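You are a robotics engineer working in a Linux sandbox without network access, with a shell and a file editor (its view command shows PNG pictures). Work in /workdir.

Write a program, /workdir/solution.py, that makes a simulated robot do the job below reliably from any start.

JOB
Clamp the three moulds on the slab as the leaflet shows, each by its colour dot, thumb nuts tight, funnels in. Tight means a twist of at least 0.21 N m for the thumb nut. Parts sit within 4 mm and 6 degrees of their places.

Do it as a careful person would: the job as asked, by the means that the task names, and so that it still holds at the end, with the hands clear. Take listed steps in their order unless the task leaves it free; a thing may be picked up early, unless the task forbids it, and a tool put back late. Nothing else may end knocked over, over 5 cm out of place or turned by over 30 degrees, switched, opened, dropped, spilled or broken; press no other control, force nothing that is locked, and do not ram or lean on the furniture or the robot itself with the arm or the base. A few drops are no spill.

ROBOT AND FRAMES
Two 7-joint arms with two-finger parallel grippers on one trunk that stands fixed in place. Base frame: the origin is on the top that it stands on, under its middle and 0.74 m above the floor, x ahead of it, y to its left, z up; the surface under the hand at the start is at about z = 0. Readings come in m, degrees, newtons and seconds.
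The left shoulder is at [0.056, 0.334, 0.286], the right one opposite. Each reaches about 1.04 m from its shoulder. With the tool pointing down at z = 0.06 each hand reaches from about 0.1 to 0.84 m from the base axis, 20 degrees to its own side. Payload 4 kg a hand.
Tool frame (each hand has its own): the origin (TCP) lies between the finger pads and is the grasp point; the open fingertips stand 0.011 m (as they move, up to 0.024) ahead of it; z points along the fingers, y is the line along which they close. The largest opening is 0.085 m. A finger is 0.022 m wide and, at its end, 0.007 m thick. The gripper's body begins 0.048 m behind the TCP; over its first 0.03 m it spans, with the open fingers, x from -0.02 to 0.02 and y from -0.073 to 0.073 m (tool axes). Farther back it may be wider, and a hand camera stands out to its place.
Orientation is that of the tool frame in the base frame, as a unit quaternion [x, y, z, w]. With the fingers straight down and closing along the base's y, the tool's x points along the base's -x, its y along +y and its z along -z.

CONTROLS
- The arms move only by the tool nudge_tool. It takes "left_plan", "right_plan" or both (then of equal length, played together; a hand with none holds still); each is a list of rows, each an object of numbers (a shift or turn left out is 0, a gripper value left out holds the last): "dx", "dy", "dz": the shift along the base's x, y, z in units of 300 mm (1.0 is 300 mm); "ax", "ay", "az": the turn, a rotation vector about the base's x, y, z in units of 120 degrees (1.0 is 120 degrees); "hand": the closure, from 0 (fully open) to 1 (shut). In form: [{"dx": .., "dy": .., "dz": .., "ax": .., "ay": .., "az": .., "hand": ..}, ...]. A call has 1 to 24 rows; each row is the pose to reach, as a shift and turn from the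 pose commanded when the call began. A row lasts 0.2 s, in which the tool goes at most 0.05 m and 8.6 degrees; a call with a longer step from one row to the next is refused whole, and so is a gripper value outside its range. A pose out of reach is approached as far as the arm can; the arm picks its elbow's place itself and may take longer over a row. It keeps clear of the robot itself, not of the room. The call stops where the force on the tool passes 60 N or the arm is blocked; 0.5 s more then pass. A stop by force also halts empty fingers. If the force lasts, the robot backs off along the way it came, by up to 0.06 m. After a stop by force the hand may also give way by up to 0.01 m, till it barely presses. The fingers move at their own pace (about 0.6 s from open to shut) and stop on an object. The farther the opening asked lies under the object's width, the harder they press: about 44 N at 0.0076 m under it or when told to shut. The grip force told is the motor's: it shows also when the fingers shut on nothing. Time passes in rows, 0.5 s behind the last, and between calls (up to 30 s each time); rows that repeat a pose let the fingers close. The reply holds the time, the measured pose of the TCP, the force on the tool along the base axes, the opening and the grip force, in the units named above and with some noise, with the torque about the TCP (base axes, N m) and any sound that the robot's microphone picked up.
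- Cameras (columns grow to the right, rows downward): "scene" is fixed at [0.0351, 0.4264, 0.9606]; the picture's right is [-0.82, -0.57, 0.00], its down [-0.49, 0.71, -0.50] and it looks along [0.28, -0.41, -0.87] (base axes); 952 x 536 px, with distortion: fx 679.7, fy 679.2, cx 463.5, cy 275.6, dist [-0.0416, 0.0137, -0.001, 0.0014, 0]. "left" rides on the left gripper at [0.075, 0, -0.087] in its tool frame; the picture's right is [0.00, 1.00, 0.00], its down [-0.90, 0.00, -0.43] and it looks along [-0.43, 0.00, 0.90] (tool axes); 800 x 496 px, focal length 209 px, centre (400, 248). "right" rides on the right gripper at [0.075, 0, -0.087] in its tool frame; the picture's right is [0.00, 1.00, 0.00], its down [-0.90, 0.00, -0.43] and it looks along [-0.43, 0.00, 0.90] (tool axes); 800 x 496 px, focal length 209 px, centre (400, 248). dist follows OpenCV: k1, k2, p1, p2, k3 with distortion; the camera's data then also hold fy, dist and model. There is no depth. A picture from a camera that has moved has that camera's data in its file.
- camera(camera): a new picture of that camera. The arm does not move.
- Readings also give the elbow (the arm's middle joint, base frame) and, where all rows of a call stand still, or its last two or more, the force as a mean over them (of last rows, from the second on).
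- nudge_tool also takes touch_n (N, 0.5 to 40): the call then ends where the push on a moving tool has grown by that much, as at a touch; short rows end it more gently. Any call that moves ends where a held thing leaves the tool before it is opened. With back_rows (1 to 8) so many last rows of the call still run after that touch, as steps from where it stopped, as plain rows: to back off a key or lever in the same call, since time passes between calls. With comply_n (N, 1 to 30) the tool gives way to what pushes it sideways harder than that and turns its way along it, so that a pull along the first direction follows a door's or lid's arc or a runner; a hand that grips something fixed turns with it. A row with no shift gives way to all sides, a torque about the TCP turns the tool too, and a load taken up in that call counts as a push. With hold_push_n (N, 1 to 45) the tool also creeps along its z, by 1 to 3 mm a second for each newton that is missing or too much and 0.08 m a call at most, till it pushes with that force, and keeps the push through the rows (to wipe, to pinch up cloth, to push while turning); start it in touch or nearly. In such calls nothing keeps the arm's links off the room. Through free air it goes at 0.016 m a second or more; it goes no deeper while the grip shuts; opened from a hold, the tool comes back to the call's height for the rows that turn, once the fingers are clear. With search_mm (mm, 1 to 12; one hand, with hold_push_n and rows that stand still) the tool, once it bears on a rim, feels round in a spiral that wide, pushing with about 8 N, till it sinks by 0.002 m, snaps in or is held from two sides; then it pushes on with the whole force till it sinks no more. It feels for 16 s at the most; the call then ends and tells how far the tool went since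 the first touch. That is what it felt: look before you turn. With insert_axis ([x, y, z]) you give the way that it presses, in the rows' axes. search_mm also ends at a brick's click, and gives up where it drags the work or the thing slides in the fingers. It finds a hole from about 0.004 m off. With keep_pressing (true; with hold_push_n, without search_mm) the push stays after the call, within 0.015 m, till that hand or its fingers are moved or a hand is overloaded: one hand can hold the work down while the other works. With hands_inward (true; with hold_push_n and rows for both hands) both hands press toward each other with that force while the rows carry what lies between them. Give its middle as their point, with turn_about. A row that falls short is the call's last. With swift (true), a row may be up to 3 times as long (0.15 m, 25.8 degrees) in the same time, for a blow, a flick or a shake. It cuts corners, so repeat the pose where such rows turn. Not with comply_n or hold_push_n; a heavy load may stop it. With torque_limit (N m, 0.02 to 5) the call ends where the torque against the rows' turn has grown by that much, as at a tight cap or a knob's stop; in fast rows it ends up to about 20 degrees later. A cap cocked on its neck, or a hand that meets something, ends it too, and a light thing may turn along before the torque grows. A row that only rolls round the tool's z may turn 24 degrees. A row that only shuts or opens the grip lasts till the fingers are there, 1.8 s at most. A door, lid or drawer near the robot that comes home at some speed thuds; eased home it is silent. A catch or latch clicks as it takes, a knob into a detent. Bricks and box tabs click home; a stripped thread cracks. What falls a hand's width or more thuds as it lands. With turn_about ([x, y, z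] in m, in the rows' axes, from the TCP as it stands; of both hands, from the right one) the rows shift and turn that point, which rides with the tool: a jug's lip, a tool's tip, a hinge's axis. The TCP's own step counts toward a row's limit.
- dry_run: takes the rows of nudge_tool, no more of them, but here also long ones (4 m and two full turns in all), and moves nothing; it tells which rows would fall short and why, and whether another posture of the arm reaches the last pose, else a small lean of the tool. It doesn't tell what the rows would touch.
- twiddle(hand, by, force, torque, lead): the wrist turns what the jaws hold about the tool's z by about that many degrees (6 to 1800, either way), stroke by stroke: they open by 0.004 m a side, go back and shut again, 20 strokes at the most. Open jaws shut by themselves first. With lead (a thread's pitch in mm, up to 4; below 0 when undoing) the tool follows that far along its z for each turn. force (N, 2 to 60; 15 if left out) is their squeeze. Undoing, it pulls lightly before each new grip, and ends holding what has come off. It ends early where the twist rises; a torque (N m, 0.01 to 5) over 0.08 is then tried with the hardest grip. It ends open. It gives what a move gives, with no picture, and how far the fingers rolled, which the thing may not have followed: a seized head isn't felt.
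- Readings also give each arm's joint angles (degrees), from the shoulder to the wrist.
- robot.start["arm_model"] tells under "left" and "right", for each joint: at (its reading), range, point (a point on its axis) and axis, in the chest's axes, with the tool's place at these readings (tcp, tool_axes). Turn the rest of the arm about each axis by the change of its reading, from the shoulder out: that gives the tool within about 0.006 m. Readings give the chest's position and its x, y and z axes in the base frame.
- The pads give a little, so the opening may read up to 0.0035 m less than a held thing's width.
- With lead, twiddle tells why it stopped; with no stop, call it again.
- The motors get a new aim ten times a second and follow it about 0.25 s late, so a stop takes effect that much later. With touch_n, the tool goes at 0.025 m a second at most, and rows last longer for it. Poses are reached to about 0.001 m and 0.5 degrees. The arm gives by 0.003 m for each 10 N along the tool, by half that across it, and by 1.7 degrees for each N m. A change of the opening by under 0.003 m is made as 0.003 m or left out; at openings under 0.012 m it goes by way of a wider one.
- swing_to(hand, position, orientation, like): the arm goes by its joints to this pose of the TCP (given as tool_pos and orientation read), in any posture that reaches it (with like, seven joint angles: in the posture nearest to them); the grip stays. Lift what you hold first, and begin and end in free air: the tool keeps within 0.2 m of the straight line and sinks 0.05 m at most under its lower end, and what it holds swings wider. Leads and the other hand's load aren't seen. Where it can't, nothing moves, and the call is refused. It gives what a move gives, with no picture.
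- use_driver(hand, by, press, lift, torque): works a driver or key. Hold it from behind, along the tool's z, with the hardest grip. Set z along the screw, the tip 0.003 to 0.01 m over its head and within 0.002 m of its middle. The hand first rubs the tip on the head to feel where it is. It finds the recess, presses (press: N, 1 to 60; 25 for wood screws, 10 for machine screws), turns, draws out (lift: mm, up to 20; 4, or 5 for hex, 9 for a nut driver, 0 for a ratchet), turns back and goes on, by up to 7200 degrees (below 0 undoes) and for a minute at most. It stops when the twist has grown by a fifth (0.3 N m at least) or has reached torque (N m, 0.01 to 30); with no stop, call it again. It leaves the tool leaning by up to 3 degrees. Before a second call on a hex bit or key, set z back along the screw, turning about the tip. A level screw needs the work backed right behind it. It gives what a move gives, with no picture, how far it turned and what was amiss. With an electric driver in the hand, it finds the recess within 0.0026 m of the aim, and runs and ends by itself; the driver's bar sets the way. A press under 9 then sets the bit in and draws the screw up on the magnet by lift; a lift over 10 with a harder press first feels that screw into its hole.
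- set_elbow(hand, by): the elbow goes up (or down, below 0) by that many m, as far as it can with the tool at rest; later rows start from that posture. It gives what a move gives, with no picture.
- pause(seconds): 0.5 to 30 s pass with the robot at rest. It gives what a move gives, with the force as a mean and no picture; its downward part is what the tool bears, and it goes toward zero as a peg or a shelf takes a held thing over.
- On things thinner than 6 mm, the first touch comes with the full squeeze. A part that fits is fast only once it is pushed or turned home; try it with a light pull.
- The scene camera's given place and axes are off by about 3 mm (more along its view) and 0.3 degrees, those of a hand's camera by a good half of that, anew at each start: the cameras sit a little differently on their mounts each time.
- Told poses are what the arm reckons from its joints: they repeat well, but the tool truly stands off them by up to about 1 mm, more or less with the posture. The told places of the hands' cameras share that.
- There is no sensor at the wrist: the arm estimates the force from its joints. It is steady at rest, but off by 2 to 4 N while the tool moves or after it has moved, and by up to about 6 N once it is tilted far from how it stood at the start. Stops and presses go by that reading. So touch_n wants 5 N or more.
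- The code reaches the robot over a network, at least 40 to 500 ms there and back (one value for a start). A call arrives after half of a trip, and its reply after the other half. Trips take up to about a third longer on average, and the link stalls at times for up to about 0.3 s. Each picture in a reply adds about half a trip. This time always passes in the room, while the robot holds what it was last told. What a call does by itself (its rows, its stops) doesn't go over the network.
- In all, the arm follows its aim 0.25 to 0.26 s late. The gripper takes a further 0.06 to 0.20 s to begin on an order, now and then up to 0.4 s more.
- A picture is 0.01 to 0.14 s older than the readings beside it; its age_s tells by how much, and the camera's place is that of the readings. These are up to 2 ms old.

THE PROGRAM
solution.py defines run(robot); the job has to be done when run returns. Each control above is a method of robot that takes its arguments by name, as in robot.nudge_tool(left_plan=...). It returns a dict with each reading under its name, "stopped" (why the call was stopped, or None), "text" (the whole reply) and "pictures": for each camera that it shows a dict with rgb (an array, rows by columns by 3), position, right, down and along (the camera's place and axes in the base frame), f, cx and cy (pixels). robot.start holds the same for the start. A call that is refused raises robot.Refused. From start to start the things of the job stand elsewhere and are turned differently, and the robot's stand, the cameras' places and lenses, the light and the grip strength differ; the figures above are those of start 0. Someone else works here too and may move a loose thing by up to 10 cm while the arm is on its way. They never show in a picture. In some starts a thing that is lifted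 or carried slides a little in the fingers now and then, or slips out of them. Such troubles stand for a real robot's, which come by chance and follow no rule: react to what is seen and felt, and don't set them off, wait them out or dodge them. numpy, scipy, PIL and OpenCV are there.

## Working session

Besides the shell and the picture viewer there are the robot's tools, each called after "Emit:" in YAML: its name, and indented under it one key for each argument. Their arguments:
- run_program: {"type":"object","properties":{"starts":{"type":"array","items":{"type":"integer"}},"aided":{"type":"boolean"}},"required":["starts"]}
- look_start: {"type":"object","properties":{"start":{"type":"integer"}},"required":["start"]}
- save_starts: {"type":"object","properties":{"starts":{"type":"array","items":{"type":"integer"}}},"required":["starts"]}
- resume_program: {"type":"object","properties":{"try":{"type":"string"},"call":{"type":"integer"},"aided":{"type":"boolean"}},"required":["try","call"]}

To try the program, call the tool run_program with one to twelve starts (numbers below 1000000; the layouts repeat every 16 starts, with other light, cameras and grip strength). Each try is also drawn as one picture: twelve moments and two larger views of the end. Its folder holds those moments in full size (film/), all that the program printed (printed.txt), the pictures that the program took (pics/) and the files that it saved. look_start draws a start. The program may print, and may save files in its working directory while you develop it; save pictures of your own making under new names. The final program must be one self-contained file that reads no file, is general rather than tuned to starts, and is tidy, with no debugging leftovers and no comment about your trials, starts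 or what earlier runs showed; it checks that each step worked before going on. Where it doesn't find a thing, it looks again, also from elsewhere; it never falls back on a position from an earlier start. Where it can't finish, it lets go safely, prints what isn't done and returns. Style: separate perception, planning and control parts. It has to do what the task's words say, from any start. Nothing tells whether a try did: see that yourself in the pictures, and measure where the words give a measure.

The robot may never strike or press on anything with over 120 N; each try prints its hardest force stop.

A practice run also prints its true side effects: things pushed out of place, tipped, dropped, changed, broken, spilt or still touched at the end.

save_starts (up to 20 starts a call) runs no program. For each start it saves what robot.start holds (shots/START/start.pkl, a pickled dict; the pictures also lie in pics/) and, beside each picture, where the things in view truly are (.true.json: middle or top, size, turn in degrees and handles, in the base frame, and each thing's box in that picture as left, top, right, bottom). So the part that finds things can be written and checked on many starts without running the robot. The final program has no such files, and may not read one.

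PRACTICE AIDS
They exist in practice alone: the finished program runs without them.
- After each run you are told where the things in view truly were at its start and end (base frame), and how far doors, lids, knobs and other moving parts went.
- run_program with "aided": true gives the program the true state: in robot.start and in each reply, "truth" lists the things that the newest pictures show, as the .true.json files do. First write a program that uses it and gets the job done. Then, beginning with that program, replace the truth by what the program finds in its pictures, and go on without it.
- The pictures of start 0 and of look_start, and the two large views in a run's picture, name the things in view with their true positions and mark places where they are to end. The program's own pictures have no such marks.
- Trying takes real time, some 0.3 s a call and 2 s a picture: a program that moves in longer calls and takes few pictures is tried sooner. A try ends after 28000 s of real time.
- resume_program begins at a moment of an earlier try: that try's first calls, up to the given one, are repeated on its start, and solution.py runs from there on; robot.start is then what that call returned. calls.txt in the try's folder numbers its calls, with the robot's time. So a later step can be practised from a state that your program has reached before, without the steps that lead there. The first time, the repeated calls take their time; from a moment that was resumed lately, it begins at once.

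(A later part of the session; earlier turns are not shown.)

Emit:
run_program:
  starts: [400,401,402,403,404,405,406,407,408,409,410,411]
  aided: false

```text
start 400: the program ran to its end; ended at 1432 s after 616 calls; force stops 0; side effects: none; picture: runs/028_start400/film.png
truly, at the start (base frame, m): clamping slab middle [0.356, -0.039, 0.045], turned -171.0 degrees; pocket frame middle [0.434, 0.104, 0.023], turned 174.0 degrees; clamp bar middle [0.269, -0.264, 0.006], turned -10.0 degrees; pink mould block middle [0.636, 0.282, 0.015], turned -74.0 degrees; pink mould cover middle [0.504, 0.416, 0.011], turned -60.0 degrees; small funnel middle [0.168, -0.247, 0.023], turned -170.0 degrees; blue mould block middle [0.376, 0.338, 0.015], turned 43.0 degrees; blue mould cover middle [0.184, 0.262, 0.011], turned 29.0 degrees; small funnel middle [0.233, -0.246, 0.034], turned -67.0 degrees; yellow mould block middle [0.472, 0.253, 0.015], turned -61.0 degrees; yellow mould cover middle [0.341, 0.208, 0.011], turned -142.0 degrees; small funnel middle [0.355, -0.425, 0.022], turned 177.0 degrees; thumb nut middle [0.279, -0.487, 0.009], turned -77.0 degrees; thumb nut middle [0.401, -0.498, 0.009], turned -122.0 degrees; leaflet middle [0.664, -0.175, 0.133], turned -93.0 degrees; funnel holder middle [0.37, -0.37, 0.014], turned -90.0 degrees
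truly, at the end (base frame, m): clamping slab middle [0.356, -0.039, 0.045], turned -171.0 degrees; pocket frame middle [0.356, -0.039, 0.045], turned -171.0 degrees; clamp bar middle [0.356, -0.039, 0.074], turned -171.0 degrees; pink mould block middle [0.415, -0.03, 0.037], turned -171.0 degrees; pink mould cover middle [0.415, -0.03, 0.057], turned -171.0 degrees; small funnel middle [0.355, -0.039, 0.086], turned -100.0 degrees; blue mould cover middle [0.355, -0.039, 0.057], turned 10.0 degrees; small funnel middle [0.297, -0.048, 0.086], turned -29.0 degrees; yellow mould cover middle [0.297, -0.049, 0.057], turned -170.0 degrees; small funnel middle [0.415, -0.03, 0.086], turned -176.0 degrees; thumb nut middle [0.235, -0.058, 0.088], turned -25.0 degrees; thumb nut middle [0.476, -0.021, 0.088], turned -132.0 degrees; funnel holder middle [0.369, -0.369, 0.014], turned -89.0 degrees
the bar is not where it was
the bar does not go in
The moulds are clamped and the funnels are in.

start 401: the program ran to its end; ended at 1208 s after 510 calls; force stops 0; side effects: none; picture: runs/028_start401/film.png
truly, at the start (base frame, m): clamping slab middle [0.28, 0.139, 0.045], turned 12.0 degrees; pocket frame middle [0.39, 0.453, 0.023], turned -9.0 degrees; clamp bar middle [0.324, 0.005, 0.006], turned -6.0 degrees; pink mould block middle [0.072, 0.56, 0.015], turned -174.0 degrees; pink mould cover middle [0.201, 0.603, 0.011], turned -73.0 degrees; small funnel middle [0.259, -0.031, 0.022], turned 21.0 degrees; blue mould block middle [0.326, 0.325, 0.015], turned 130.0 degrees; blue mould cover middle [0.366, 0.557, 0.011], turned -9.0 degrees; small funnel middle [0.316, -0.032, 0.015], turned -9.0 degrees; yellow mould block middle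 [0.442, 0.28, 0.015], turned -81.0 degrees; yellow mould cover middle [0.321, 0.678, 0.011], turned 17.0 degrees; small funnel middle [0.533, -0.043, 0.022], turned -1.0 degrees; thumb nut middle [0.382, -0.169, 0.009], turned -59.0 degrees; thumb nut middle [0.549, -0.136, 0.009], turned 58.0 degrees; funnel holder middle [0.31, -0.079, 0.014], turned -96.0 degrees; wood stain tin middle [0.68, 0.75, 0.059], turned -78.0 degrees
truly, at the end (base frame, m): clamping slab middle [0.28, 0.139, 0.045], turned 12.0 degrees; pocket frame middle [0.28, 0.139, 0.045], turned 12.0 degrees; clamp bar middle [0.28, 0.139, 0.074], turned 13.0 degrees; pink mould block middle [0.222, 0.126, 0.037], turned 12.0 degrees; pink mould cover middle [0.223, 0.126, 0.057], turned -168.0 degrees; small funnel middle [0.339, 0.152, 0.086], turned 63.0 degrees; blue mould block middle [0.28, 0.138, 0.037], turned -168.0 degrees; blue mould cover middle [0.28, 0.138, 0.057], turned -167.0 degrees; small funnel middle [0.28, 0.139, 0.086], turned -30.0 degrees; yellow mould block middle [0.339, 0.152, 0.037], turned -169.0 degrees; yellow mould cover middle [0.339, 0.152, 0.057], turned -168.0 degrees; small funnel middle [0.222, 0.126, 0.086], turned 41.0 degrees; thumb nut middle [0.161, 0.113, 0.088], turned -80.0 degrees; thumb nut middle [0.399, 0.165, 0.088], turned 49.0 degrees
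the pink cover is not where it was
The moulds are clamped and the funnels are in.

start 402: the program ran to its end; ended at 1543 s after 624 calls; force stops 0; side effects: none; picture: runs/028_start402/film.png
truly, at the start (base frame, m): clamping slab middle [0.298, -0.081, 0.045], turned -90.0 degrees; pocket frame middle [0.209, 0.153, 0.023], turned -173.0 degrees; clamp bar middle [0.369, -0.281, 0.006], turned -1.0 degrees; pink mould block middle [0.417, 0.078, 0.015], turned 37.0 degrees; pink mould cover middle [0.212, 0.289, 0.011], turned -126.0 degrees; small funnel middle [0.256, -0.278, 0.034], turned 111.0 degrees; blue mould block middle [0.333, 0.292, 0.015], turned 44.0 degrees; blue mould cover middle [0.386, 0.432, 0.011], turned 84.0 degrees; small funnel middle [0.362, -0.279, 0.034], turned -92.0 degrees; yellow mould block middle [0.558, 0.206, 0.015], turned -42.0 degrees; yellow mould cover middle [0.313, 0.476, 0.011], turned 90.0 degrees; small funnel middle [0.453, -0.398, 0.012], turned -53.0 degrees; thumb nut middle [0.276, -0.443, 0.009], turned -134.0 degrees; thumb nut middle [0.489, -0.498, 0.009], turned -31.0 degrees; leaflet middle [0.672, -0.171, 0.133], turned -89.0 degrees; funnel holder middle [0.366, -0.358, 0.014], turned -84.0 degrees
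truly, at the end (base frame, m): clamping slab middle [0.298, -0.081, 0.045], turned -90.0 degrees; pocket frame middle [0.299, -0.08, 0.045], turned 90.0 degrees; clamp bar middle [0.298, -0.081, 0.074], turned 90.0 degrees; pink mould block middle [0.298, -0.021, 0.037], turned 90.0 degrees; pink mould cover middle [0.298, -0.021, 0.057], turned -90.0 degrees; small funnel middle [0.298, -0.021, 0.086], turned 141.0 degrees; blue mould block middle [0.298, -0.081, 0.037], turned 90.0 degrees; blue mould cover middle [0.298, -0.082, 0.057], turned 90.0 degrees; small funnel middle [0.298, -0.08, 0.086], turned -32.0 degrees; yellow mould block middle [0.299, -0.141, 0.037], turned -90.0 degrees; yellow mould cover middle [0.299, -0.141, 0.057], turned -90.0 degrees; small funnel middle [0.297, -0.141, 0.086], turned -50.0 degrees; thumb nut middle [0.298, 0.041, 0.088], turned 131.0 degrees; thumb nut middle [0.298, -0.203, 0.088], turned 41.0 degrees; funnel holder middle [0.366, -0.358, 0.014], turned -83.0 degrees
the part slipped out of the fingers
the part slipped out of the fingers
The moulds are clamped and the funnels are in.

start 403: the program ran to its end; ended at 1248 s after 572 calls; force stops 0; side effects: none; picture: runs/028_start403/film.png
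truly, at the start (base frame, m): clamping slab middle [0.215, 0.029, 0.045], turned -93.0 degrees; pocket frame middle [0.357, 0.068, 0.023], turned 90.0 degrees; clamp bar middle [0.204, -0.418, 0.006], turned -1.0 degrees; pink mould block middle [0.269, 0.295, 0.015], turned 55.0 degrees; pink mould cover middle [0.334, 0.414, 0.011], turned -137.0 degrees; small funnel middle [0.136, -0.195, 0.022], turned -33.0 degrees; blue mould block middle [0.002, 0.241, 0.015], turned -48.0 degrees; blue mould cover middle [0.026, 0.163, 0.011], turned -96.0 degrees; small funnel middle [0.274, -0.181, 0.022], turned -26.0 degrees; yellow mould block middle [0.16, 0.26, 0.015], turned -142.0 degrees; yellow mould cover middle [0.381, 0.53, 0.011], turned 135.0 degrees; small funnel middle [0.384, -0.201, 0.012], turned 16.0 degrees; thumb nut middle [-0.002, -0.215, 0.009], turned 158.0 degrees; thumb nut middle [0.177, -0.348, 0.009], turned 106.0 degrees; leaflet middle [0.566, -0.031, 0.133], turned -90.0 degrees; wood stain tin middle [0.58, 0.55, 0.059], turned -78.0 degrees
truly, at the end (base frame, m): clamping slab middle [0.215, 0.029, 0.045], turned -93.0 degrees; pocket frame middle [0.214, 0.03, 0.045], turned 87.0 degrees; clamp bar middle [0.214, 0.029, 0.074], turned 87.0 degrees; pink mould block middle [0.216, 0.089, 0.037], turned 87.0 degrees; pink mould cover middle [0.216, 0.089, 0.057], turned 88.0 degrees; small funnel middle [0.215, 0.029, 0.086], turned -6.0 degrees; blue mould block middle [0.214, 0.029, 0.037], turned -93.0 degrees; blue mould cover middle [0.213, 0.029, 0.057], turned 87.0 degrees; small funnel middle [0.212, -0.03, 0.086], turned 2.0 degrees; yellow mould block middle [0.212, -0.03, 0.037], turned -93.0 degrees; yellow mould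 cover middle [0.212, -0.03, 0.057], turned 88.0 degrees; small funnel middle [0.217, 0.088, 0.086], turned 37.0 degrees; thumb nut middle [0.221, 0.151, 0.088], turned -114.0 degrees; thumb nut middle [0.209, -0.092, 0.088], turned 53.0 degrees; lid middle [0.56, -0.51, 0.1], turned -107.0 degrees; wood stain tin middle [0.58, 0.55, 0.059], turned -78.0 degrees
the blue block is not where it was
the blue block is not where it was
The moulds are clamped and the funnels are in.

start 404: the program ran to its end; ended at 1312 s after 532 calls; force stops 0; side effects: none; picture: runs/028_start404/film.png
truly, at the start (base frame, m): clamping slab middle [0.272, 0.069, 0.045], turned 176.0 degrees; pocket frame middle [0.134, 0.526, 0.023], turned -67.0 degrees; clamp bar middle [0.389, -0.34, 0.006], turned 12.0 degrees; pink mould block middle [0.412, 0.312, 0.015], turned 70.0 degrees; pink mould cover middle [0.287, 0.244, 0.011], turned 17.0 degrees; small funnel middle [0.198, -0.066, 0.022], turned -172.0 degrees; blue mould block middle [0.423, 0.491, 0.015], turned 99.0 degrees; blue mould cover middle [0.453, 0.572, 0.011], turned 83.0 degrees; small funnel middle [0.292, -0.048, 0.022], turned 170.0 degrees; yellow mould block middle [0.155, 0.241, 0.015], turned -142.0 degrees; yellow mould cover middle [0.327, 0.556, 0.011], turned 6.0 degrees; small funnel middle [0.325, -0.157, 0.022], turned -146.0 degrees; thumb nut middle [0.175, -0.218, 0.009], turned -136.0 degrees; thumb nut middle [0.461, -0.15, 0.009], turned -99.0 degrees; leaflet middle [0.591, 0.096, 0.133], turned -89.0 degrees; wood stain tin middle [0.63, 0.7, 0.059], turned -78.0 degrees
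truly, at the end (base frame, m): clamping slab middle [0.272, 0.07, 0.045], turned 176.0 degrees; pocket frame middle [0.272, 0.07, 0.045], turned 176.0 degrees; clamp bar middle [0.272, 0.07, 0.074], turned 176.0 degrees; pink mould block middle [0.331, 0.066, 0.037], turned -4.0 degrees; pink mould cover middle [0.331, 0.066, 0.057], turned -4.0 degrees; small funnel middle [0.272, 0.07, 0.086], turned -146.0 degrees; blue mould block middle [0.272, 0.071, 0.037], turned -5.0 degrees; blue mould cover middle [0.272, 0.071, 0.057], turned -4.0 degrees; small funnel middle [0.332, 0.067, 0.086], turned -165.0 degrees; yellow mould block middle [0.213, 0.074, 0.037], turned 176.0 degrees; yellow mould cover middle [0.213, 0.074, 0.057], turned 176.0 degrees; small funnel middle [0.212, 0.073, 0.086], turned -120.0 degrees; thumb nut middle [0.151, 0.078, 0.088], turned -96.0 degrees; thumb nut middle [0.394, 0.062, 0.088], turned -88.0 degrees
the part slipped out of the fingers
the part slipped out of the fingers
The moulds are clamped and the funnels are in.

start 405: the program ran to its end; ended at 1144 s after 509 calls; force stops 0; side effects: none; picture: runs/028_start405/film.png
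truly, at the start (base frame, m): clamping slab middle [0.229, 0.057, 0.045], turned -46.0 degrees; pocket frame middle [0.454, 0.151, 0.023], turned -90.0 degrees; clamp bar middle [0.252, -0.146, 0.006], turned -1.0 degrees; pink mould block middle [0.365, 0.287, 0.015], turned -22.0 degrees; pink mould cover middle [0.206, 0.42, 0.011], turned 41.0 degrees; small funnel middle [0.221, -0.293, 0.022], turned -74.0 degrees; blue mould block middle [0.359, 0.396, 0.015], turned -131.0 degrees; blue mould cover middle [0.258, 0.276, 0.011], turned -10.0 degrees; small funnel middle [0.308, -0.243, 0.033], turned -87.0 degrees; yellow mould block middle [0.649, 0.39, 0.015], turned 69.0 degrees; yellow mould cover middle [0.237, 0.568, 0.011], turned 165.0 degrees; small funnel middle [0.412, -0.273, 0.022], turned -169.0 degrees; thumb nut middle [0.182, -0.418, 0.009], turned -119.0 degrees; thumb nut middle [0.359, -0.374, 0.009], turned -173.0 degrees; wood stain tin middle [0.68, 0.55, 0.059], turned -78.0 degrees; leaflet middle [0.651, -0.048, 0.133], turned -89.0 degrees
truly, at the end (base frame, m): clamping slab middle [0.229, 0.057, 0.045], turned -47.0 degrees; pocket frame middle [0.229, 0.057, 0.045], turned -47.0 degrees; clamp bar middle [0.228, 0.057, 0.074], turned -47.0 degrees; pink mould block middle [0.188, 0.101, 0.037], turned -47.0 degrees; pink mould cover middle [0.189, 0.1, 0.057], turned -47.0 degrees; small funnel middle [0.228, 0.057, 0.086], turned -1.0 degrees; blue mould block middle [0.229, 0.058, 0.037], turned 133.0 degrees; blue mould cover middle [0.229, 0.058, 0.057], turned -47.0 degrees; small funnel middle [0.187, 0.101, 0.086], turned -73.0 degrees; yellow mould block middle [0.269, 0.014, 0.037], turned -47.0 degrees; yellow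 mould cover middle [0.269, 0.014, 0.057], turned 134.0 degrees; small funnel middle [0.269, 0.013, 0.086], turned -123.0 degrees; thumb nut middle [0.313, -0.031, 0.088], turned -161.0 degrees; thumb nut middle [0.145, 0.146, 0.088], turned -124.0 degrees
The moulds are clamped and the funnels are in.

start 406: the program ran to its end; ended at 1162 s after 506 calls; force stops 0; side effects: none; picture: runs/028_start406/film.png
truly, at the start (base frame, m): clamping slab middle [0.272, 0.144, 0.045], turned 122.0 degrees; pocket frame middle [0.335, 0.36, 0.023], turned 2.0 degrees; clamp bar middle [0.378, -0.066, 0.006], turned 6.0 degrees; pink mould block middle [0.487, 0.158, 0.015], turned -141.0 degrees; pink mould cover middle [0.142, 0.628, 0.011], turned -29.0 degrees; small funnel middle [0.29, -0.243, 0.022], turned 59.0 degrees; blue mould block middle [0.587, 0.388, 0.015], turned -87.0 degrees; blue mould cover middle [0.45, 0.471, 0.011], turned 133.0 degrees; small funnel middle [0.361, -0.229, 0.022], turned 3.0 degrees; yellow mould block middle [0.475, 0.258, 0.015], turned -167.0 degrees; yellow mould cover middle [0.295, 0.455, 0.011], turned 148.0 degrees; small funnel middle [0.52, -0.224, 0.022], turned -80.0 degrees; thumb nut middle [0.446, -0.362, 0.009], turned -106.0 degrees; thumb nut middle [0.602, -0.257, 0.009], turned -152.0 degrees; funnel holder middle [0.37, -0.17, 0.014], turned -90.0 degrees; leaflet middle [0.648, 0.077, 0.133], turned -87.0 degrees
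truly, at the end (base frame, m): clamping slab middle [0.272, 0.143, 0.045], turned 122.0 degrees; pocket frame middle [0.272, 0.144, 0.045], turned -58.0 degrees; clamp bar middle [0.272, 0.144, 0.074], turned -58.0 degrees; pink mould block middle [0.304, 0.094, 0.037], turned 122.0 degrees; pink mould cover middle [0.304, 0.095, 0.057], turned -58.0 degrees; small funnel middle [0.24, 0.195, 0.086], turned 58.0 degrees; blue mould block middle [0.272, 0.145, 0.037], turned 122.0 degrees; blue mould cover middle [0.272, 0.145, 0.057], turned 122.0 degrees; small funnel middle [0.272, 0.144, 0.086], turned 43.0 degrees; yellow mould block middle [0.239, 0.195, 0.037], turned -59.0 degrees; yellow mould cover middle [0.239, 0.195, 0.057], turned 122.0 degrees; small funnel middle [0.304, 0.093, 0.086], turned -18.0 degrees; thumb nut middle [0.207, 0.247, 0.088], turned -118.0 degrees; thumb nut middle [0.337, 0.04, 0.088], turned -173.0 degrees
the part slipped out of the fingers
The moulds are clamped and the funnels are in.

start 407: the program ran to its end; ended at 1145 s after 497 calls; force stops 0; side effects: none; picture: runs/028_start407/film.png
truly, at the start (base frame, m): clamping slab middle [0.339, -0.033, 0.045], turned -173.0 degrees; pocket frame middle [0.396, 0.218, 0.023], turned 55.0 degrees; clamp bar middle [0.534, -0.165, 0.006], turned -9.0 degrees; pink mould block middle [0.374, 0.581, 0.015], turned 140.0 degrees; pink mould cover middle [0.259, 0.403, 0.011], turned -124.0 degrees; small funnel middle [0.185, -0.226, 0.012], turned -170.0 degrees; blue mould block middle [0.451, 0.416, 0.015], turned 154.0 degrees; blue mould cover middle [0.233, 0.577, 0.011], turned 93.0 degrees; small funnel middle [0.346, -0.281, 0.022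], turned -72.0 degrees; yellow mould block middle [0.244, 0.178, 0.015], turned 39.0 degrees; yellow mould cover middle [0.56, 0.402, 0.011], turned 137.0 degrees; small funnel middle [0.341, -0.2, 0.033], turned -89.0 degrees; thumb nut middle [0.21, -0.274, 0.009], turned 15.0 degrees; thumb nut middle [0.42, -0.421, 0.009], turned 103.0 degrees; leaflet middle [0.65, 0.122, 0.133], turned -86.0 degrees; funnel holder middle [0.281, -0.201, 0.014], turned -89.0 degrees
truly, at the end (base frame, m): clamping slab middle [0.34, -0.033, 0.045], turned -173.0 degrees; pocket frame middle [0.34, -0.033, 0.045], turned 7.0 degrees; clamp bar middle [0.34, -0.033, 0.074], turned 7.0 degrees; pink mould block middle [0.399, -0.026, 0.037], turned 6.0 degrees; pink mould cover middle [0.399, -0.026, 0.057], turned -173.0 degrees; small funnel middle [0.34, -0.034, 0.086], turned -119.0 degrees; blue mould block middle [0.339, -0.033, 0.037], turned 7.0 degrees; blue mould cover middle [0.338, -0.033, 0.057], turned 7.0 degrees; small funnel middle [0.28, -0.04, 0.086], turned -6.0 degrees; yellow mould block middle [0.28, -0.041, 0.037], turned 6.0 degrees; yellow mould cover middle [0.279, -0.041, 0.057], turned 6.0 degrees; small funnel middle [0.4, -0.026, 0.086], turned -52.0 degrees; thumb nut middle [0.461, -0.019, 0.088], turned -19.0 degrees; thumb nut middle [0.218, -0.047, 0.088], turned 110.0 degrees
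The moulds are clamped and the funnels are in.

start 408: the program ran to its end; ended at 1382 s after 627 calls; force stops 0; side effects: none; picture: runs/028_start408/film.png
truly, at the start (base frame, m): clamping slab middle [0.334, 0.11, 0.045], turned 32.0 degrees; pocket frame middle [0.393, 0.327, 0.023], turned 6.0 degrees; clamp bar middle [0.37, -0.062, 0.006], turned 1.0 degrees; pink mould block middle [0.161, 0.325, 0.015], turned 166.0 degrees; pink mould cover middle [0.628, 0.523, 0.011], turned -33.0 degrees; small funnel middle [0.399, -0.221, 0.022], turned -95.0 degrees; blue mould block middle [0.482, 0.428, 0.015], turned -151.0 degrees; blue mould cover middle [0.357, 0.635, 0.011], turned 119.0 degrees; small funnel middle [0.34, -0.066, 0.034], turned -66.0 degrees; yellow mould block middle [0.357, 0.426, 0.015], turned 37.0 degrees; yellow mould cover middle [0.146, 0.443, 0.011], turned -90.0 degrees; small funnel middle [0.402, -0.096, 0.022], turned -127.0 degrees; thumb nut middle [0.301, -0.214, 0.009], turned -25.0 degrees; thumb nut middle [0.458, -0.287, 0.009], turned -59.0 degrees; leaflet middle [0.657, 0.121, 0.133], turned -87.0 degrees; funnel holder middle [0.467, -0.191, 0.014], turned -100.0 degrees
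truly, at the end (base frame, m): clamping slab middle [0.334, 0.111, 0.045], turned 32.0 degrees; pocket frame middle [0.334, 0.112, 0.045], turned 32.0 degrees; clamp bar middle [0.333, 0.111, 0.074], turned 32.0 degrees; pink mould block middle [0.284, 0.08, 0.037], turned -148.0 degrees; pink mould cover middle [0.285, 0.08, 0.057], turned -148.0 degrees; small funnel middle [0.282, 0.08, 0.086], turned -63.0 degrees; blue mould block middle [0.334, 0.111, 0.037], turned -148.0 degrees; blue mould cover middle [0.334, 0.112, 0.057], turned 33.0 degrees; small funnel middle [0.334, 0.111, 0.086], turned -62.0 degrees; yellow mould block middle [0.385, 0.145, 0.037], turned 32.0 degrees; yellow mould cover middle [0.385, 0.145, 0.057], turned -148.0 degrees; small funnel middle [0.384, 0.144, 0.086], turned -93.0 degrees; thumb nut middle [0.23, 0.046, 0.088], turned 89.0 degrees; thumb nut middle [0.437, 0.176, 0.088], turned -86.0 degrees
the blue cover is not where it was
the blue cover is not where it was
the part slipped out of the fingers
the part slipped out of the fingers
The moulds are clamped and the funnels are in.

start 409: the program ran to its end; ended at 1351 s after 547 calls; force stops 0; side effects: none; picture: runs/028_start409/film.png
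truly, at the start (base frame, m): clamping slab middle [0.264, -0.016, 0.045], turned -93.0 degrees; pocket frame middle [0.136, 0.013, 0.023], turned 93.0 degrees; clamp bar middle [0.309, -0.233, 0.006], turned -2.0 degrees; pink mould block middle [0.402, 0.016, 0.015], turned 163.0 degrees; pink mould cover middle [0.311, 0.199, 0.011], turned -50.0 degrees; small funnel middle [0.238, -0.383, 0.022], turned 18.0 degrees; blue mould block middle [0.41, 0.198, 0.015], turned 142.0 degrees; blue mould cover middle [0.341, 0.327, 0.011], turned 118.0 degrees; small funnel middle [0.295, -0.281, 0.012], turned -79.0 degrees; yellow mould block middle [0.484, 0.393, 0.015], turned -143.0 degrees; yellow mould cover middle [0.188, 0.227, 0.011], turned -111.0 degrees; small funnel middle [0.413, -0.295, 0.033], turned -80.0 degrees; thumb nut middle [0.249, -0.442, 0.009], turned 122.0 degrees; thumb nut middle [0.329, -0.395, 0.009], turned 86.0 degrees; leaflet middle [0.601, 0.014, 0.133], turned -97.0 degrees; funnel holder middle [0.354, -0.306, 0.014], turned -80.0 degrees
truly, at the end (base frame, m): clamping slab middle [0.264, -0.017, 0.045], turned -93.0 degrees; pocket frame middle [0.263, -0.017, 0.045], turned 87.0 degrees; clamp bar middle [0.264, -0.016, 0.074], turned 87.0 degrees; pink mould block middle [0.266, 0.043, 0.037], turned 87.0 degrees; pink mould cover middle [0.266, 0.044, 0.057], turned -93.0 degrees; small funnel middle [0.261, -0.076, 0.086], turned -15.0 degrees; blue mould block middle [0.263, -0.017, 0.037], turned 87.0 degrees; blue mould cover middle [0.262, -0.018, 0.057], turned 87.0 degrees; small funnel middle [0.267, 0.045, 0.086], turned 108.0 degrees; yellow mould block middle [0.26, -0.077, 0.037], turned 86.0 degrees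; yellow mould cover middle [0.26, -0.076, 0.057], turned 87.0 degrees; small funnel middle [0.264, -0.017, 0.086], turned -20.0 degrees; thumb nut middle [0.257, -0.138, 0.088], turned 92.0 degrees; thumb nut middle [0.271, 0.105, 0.088], turned 75.0 degrees; lid middle [0.61, -0.56, 0.1], turned -107.0 degrees; funnel holder middle [0.356, -0.309, 0.014], turned -77.0 degrees
the frame is not where it was
The moulds are clamped and the funnels are in.

start 410: the program ran to its end; ended at 1289 s after 592 calls; force stops 0; side effects: none; picture: runs/028_start410/film.png
truly, at the start (base frame, m): clamping slab middle [0.199, 0.07, 0.045], turned -94.0 degrees; pocket frame middle [0.32, 0.277, 0.023], turned 2.0 degrees; clamp bar middle [0.386, -0.144, 0.006], turned 3.0 degrees; pink mould block middle [0.35, 0.382, 0.015], turned 158.0 degrees; pink mould cover middle [0.456, 0.567, 0.011], turned -43.0 degrees; small funnel middle [0.242, -0.144, 0.022], turned -61.0 degrees; blue mould block middle [0.55, 0.409, 0.015], turned 114.0 degrees; blue mould cover middle [0.15, 0.484, 0.011], turned -97.0 degrees; small funnel middle [0.389, -0.158, 0.034], turned -5.0 degrees; yellow mould block middle [0.33, 0.187, 0.015], turned 75.0 degrees; yellow mould cover middle [0.236, 0.42, 0.011], turned 139.0 degrees; small funnel middle [0.463, -0.146, 0.034], turned -88.0 degrees; thumb nut middle [0.145, -0.179, 0.009], turned -119.0 degrees; thumb nut middle [0.403, -0.295, 0.009], turned -79.0 degrees; funnel holder middle [0.37, -0.22, 0.014], turned -90.0 degrees; leaflet middle [0.66, 0.004, 0.133], turned -89.0 degrees
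truly, at the end (base frame, m): clamping slab middle [0.199, 0.07, 0.045], turned -94.0 degrees; pocket frame middle [0.198, 0.07, 0.045], turned -94.0 degrees; clamp bar middle [0.198, 0.07, 0.074], turned 86.0 degrees; pink mould block middle [0.201, 0.129, 0.037], turned 86.0 degrees; pink mould cover middle [0.201, 0.128, 0.057], turned -94.0 degrees; small funnel middle [0.194, 0.011, 0.086], turned -94.0 degrees; blue mould block middle [0.197, 0.069, 0.037], turned 86.0 degrees; blue mould cover middle [0.197, 0.068, 0.057], turned 86.0 degrees; small funnel middle [0.202, 0.13, 0.086], turned 22.0 degrees; yellow mould block middle [0.193, 0.009, 0.037], turned 86.0 degrees; yellow mould cover middle [0.193, 0.009, 0.057], turned 87.0 degrees; small funnel middle [0.198, 0.07, 0.086], turned -62.0 degrees; thumb nut middle [0.19, -0.052, 0.088], turned -153.0 degrees; thumb nut middle [0.207, 0.192, 0.088], turned -28.0 degrees
the blue block is not where it was
the blue block is not where it was
The moulds are clamped and the funnels are in.

start 411: the program ran to its end; ended at 1269 s after 557 calls; force stops 0; side effects: none; picture: runs/028_start411/film.png
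truly, at the start (base frame, m): clamping slab middle [0.367, 0.202, 0.045], turned -89.0 degrees; pocket frame middle [0.625, 0.228, 0.023], turned -11.0 degrees; clamp bar middle [0.251, 0.003, 0.006], turned -80.0 degrees; pink mould block middle [0.718, -0.01, 0.015], turned -131.0 degrees; pink mould cover middle [0.612, -0.053, 0.011], turned -114.0 degrees; small funnel middle [0.089, 0.118, 0.012], turned -157.0 degrees; blue mould block middle [0.461, -0.113, 0.015], turned 53.0 degrees; blue mould cover middle [0.504, 0.015, 0.011], turned -84.0 degrees; small funnel middle [0.247, 0.041, 0.034], turned 143.0 degrees; yellow mould block middle [0.852, -0.025, 0.015], turned -5.0 degrees; yellow mould cover middle [0.697, -0.241, 0.011], turned 88.0 degrees; small funnel middle [0.086, -0.023, 0.012], turned -89.0 degrees; thumb nut middle [0.008, 0.15, 0.009], turned -8.0 degrees; thumb nut middle [0.089, -0.138, 0.009], turned -65.0 degrees; leaflet middle [0.436, -0.264, 0.133], turned 179.0 degrees
truly, at the end (base frame, m): clamping slab middle [0.366, 0.202, 0.045], turned -89.0 degrees; pocket frame middle [0.366, 0.202, 0.045], turned -89.0 degrees; clamp bar middle [0.366, 0.202, 0.074], turned -89.0 degrees; pink mould block middle [0.365, 0.262, 0.037], turned -90.0 degrees; pink mould cover middle [0.365, 0.262, 0.057], turned -89.0 degrees; small funnel middle [0.366, 0.201, 0.086], turned 131.0 degrees; blue mould block middle [0.367, 0.201, 0.037], turned 91.0 degrees; blue mould cover middle [0.367, 0.2, 0.057], turned -89.0 degrees; small funnel middle [0.367, 0.142, 0.086], turned 143.0 degrees; yellow mould block middle [0.368, 0.142, 0.037], turned 90.0 degrees; yellow mould cover middle [0.368, 0.141, 0.057], turned 91.0 degrees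; small funnel middle [0.365, 0.262, 0.086], turned -167.0 degrees; thumb nut middle [0.369, 0.08, 0.088], turned -58.0 degrees; thumb nut middle [0.363, 0.324, 0.088], turned 67.0 degrees
The moulds are clamped and the funnels are in.
```

View /workdir/runs/028_start400/film.png

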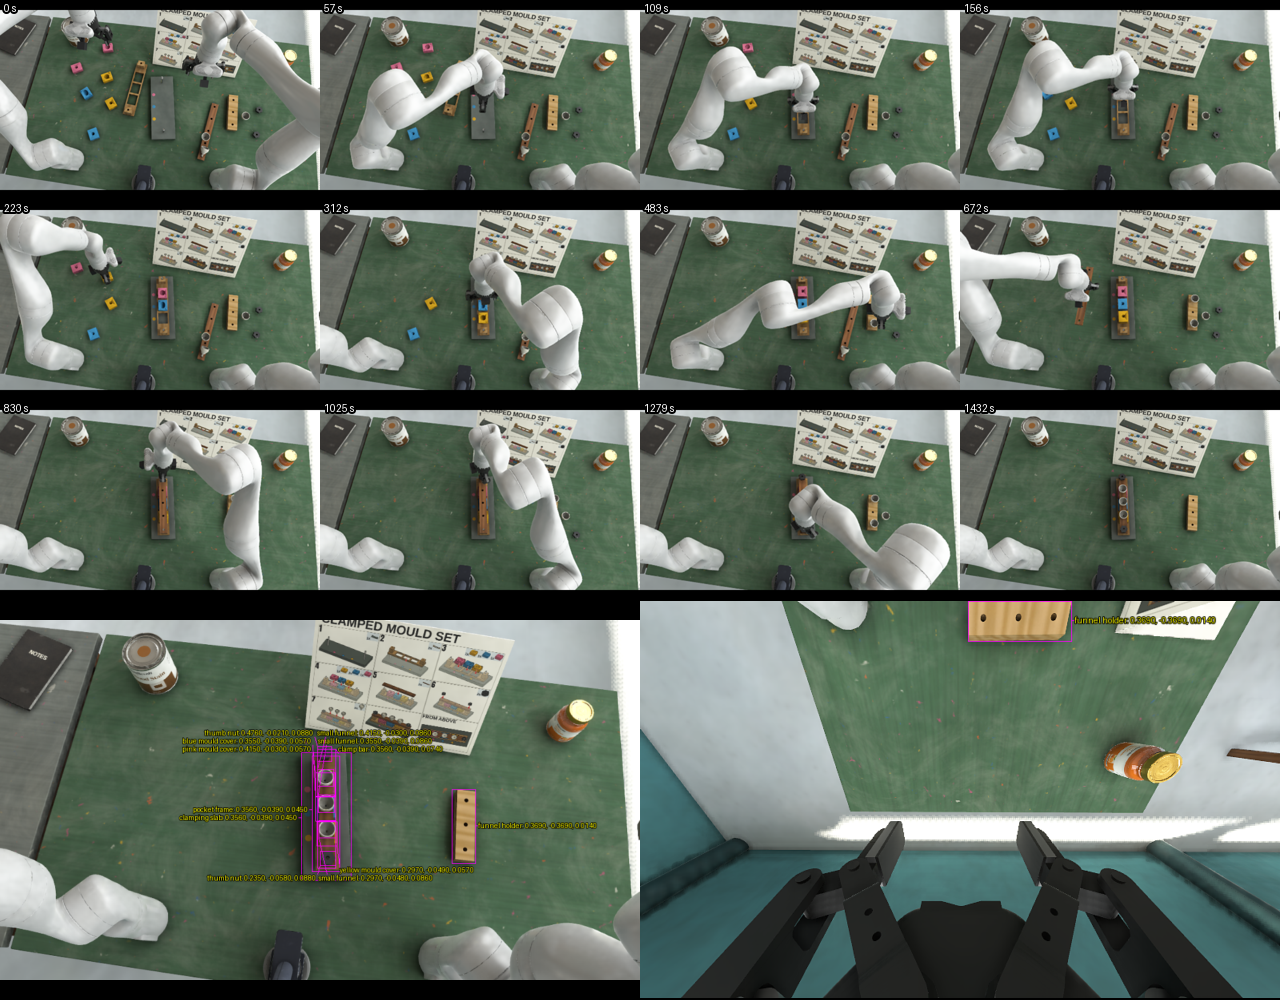

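```bash
cd /workdir && ls runs/028_start400 runs/028_start400/film && cat runs/028_start400/printed.txt && grep -n -i "twiddle" runs/028_start4*/calls.txt | cut -c1-230 | head -30
```

```text
runs/028_start400:
calls.txt
film
film.png
pics
printed.txt
solution.py

runs/028_start400/film:
00_0s.png
01_57s.png
02_109s.png
03_156s.png
04_223s.png
05_312s.png
06_483s.png
07_672s.png
08_830s.png
09_1025s.png
10_1279s.png
11_1432s.png
the bar is not where it was
the bar does not go in
The moulds are clamped and the funnels are in.
runs/028_start400/calls.txt:465:465 842.2 s twiddle
runs/028_start400/calls.txt:467:467 907.7 s twiddle
runs/028_start400/calls.txt:469:469 969.4 s twiddle
runs/028_start400/calls.txt:471:471 1025.0 s twiddle
runs/028_start400/calls.txt:506:506 1079.6 s twiddle
runs/028_start400/calls.txt:508:508 1140.8 s twiddle
runs/028_start400/calls.txt:510:510 1214.2 s twiddle
runs/028_start400/calls.txt:512:512 1267.2 s twiddle
runs/028_start401/calls.txt:359:359 598.5 s twiddle
runs/028_start401/calls.txt:361:361 663.4 s twiddle
runs/028_start401/calls.txt:363:363 725.4 s twiddle
runs/028_start401/calls.txt:365:365 779.1 s twiddle
runs/028_start401/calls.txt:400:400 840.1 s twiddle
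runs/028_start401/calls.txt:402:402 901.6 s twiddle
runs/028_start401/calls.txt:404:404 962.6 s twiddle
runs/028_start401/calls.txt:406:406 1030.0 s twiddle
runs/028_start402/calls.txt:472:472 922.9 s twiddle
runs/028_start402/calls.txt:474:474 988.0 s twiddle
runs/028_start402/calls.txt:476:476 1050.9 s twiddle
runs/028_start402/calls.txt:478:478 1116.1 s twiddle
runs/028_start402/calls.txt:513:513 1174.6 s twiddle
runs/028_start402/calls.txt:515:515 1243.8 s twiddle
runs/028_start402/calls.txt:517:517 1304.8 s twiddle
runs/028_start402/calls.txt:519:519 1358.2 s twiddle
runs/028_start403/calls.txt:386:386 607.3 s twiddle
runs/028_start403/calls.txt:388:388 671.2 s twiddle
runs/028_start403/calls.txt:390:390 731.7 s twiddle
runs/028_start403/calls.txt:392:392 787.0 s twiddle
runs/028_start403/calls.txt:457:457 911.7 s twiddle
runs/028_start403/calls.txt:459:459 974.5 s twiddle
```

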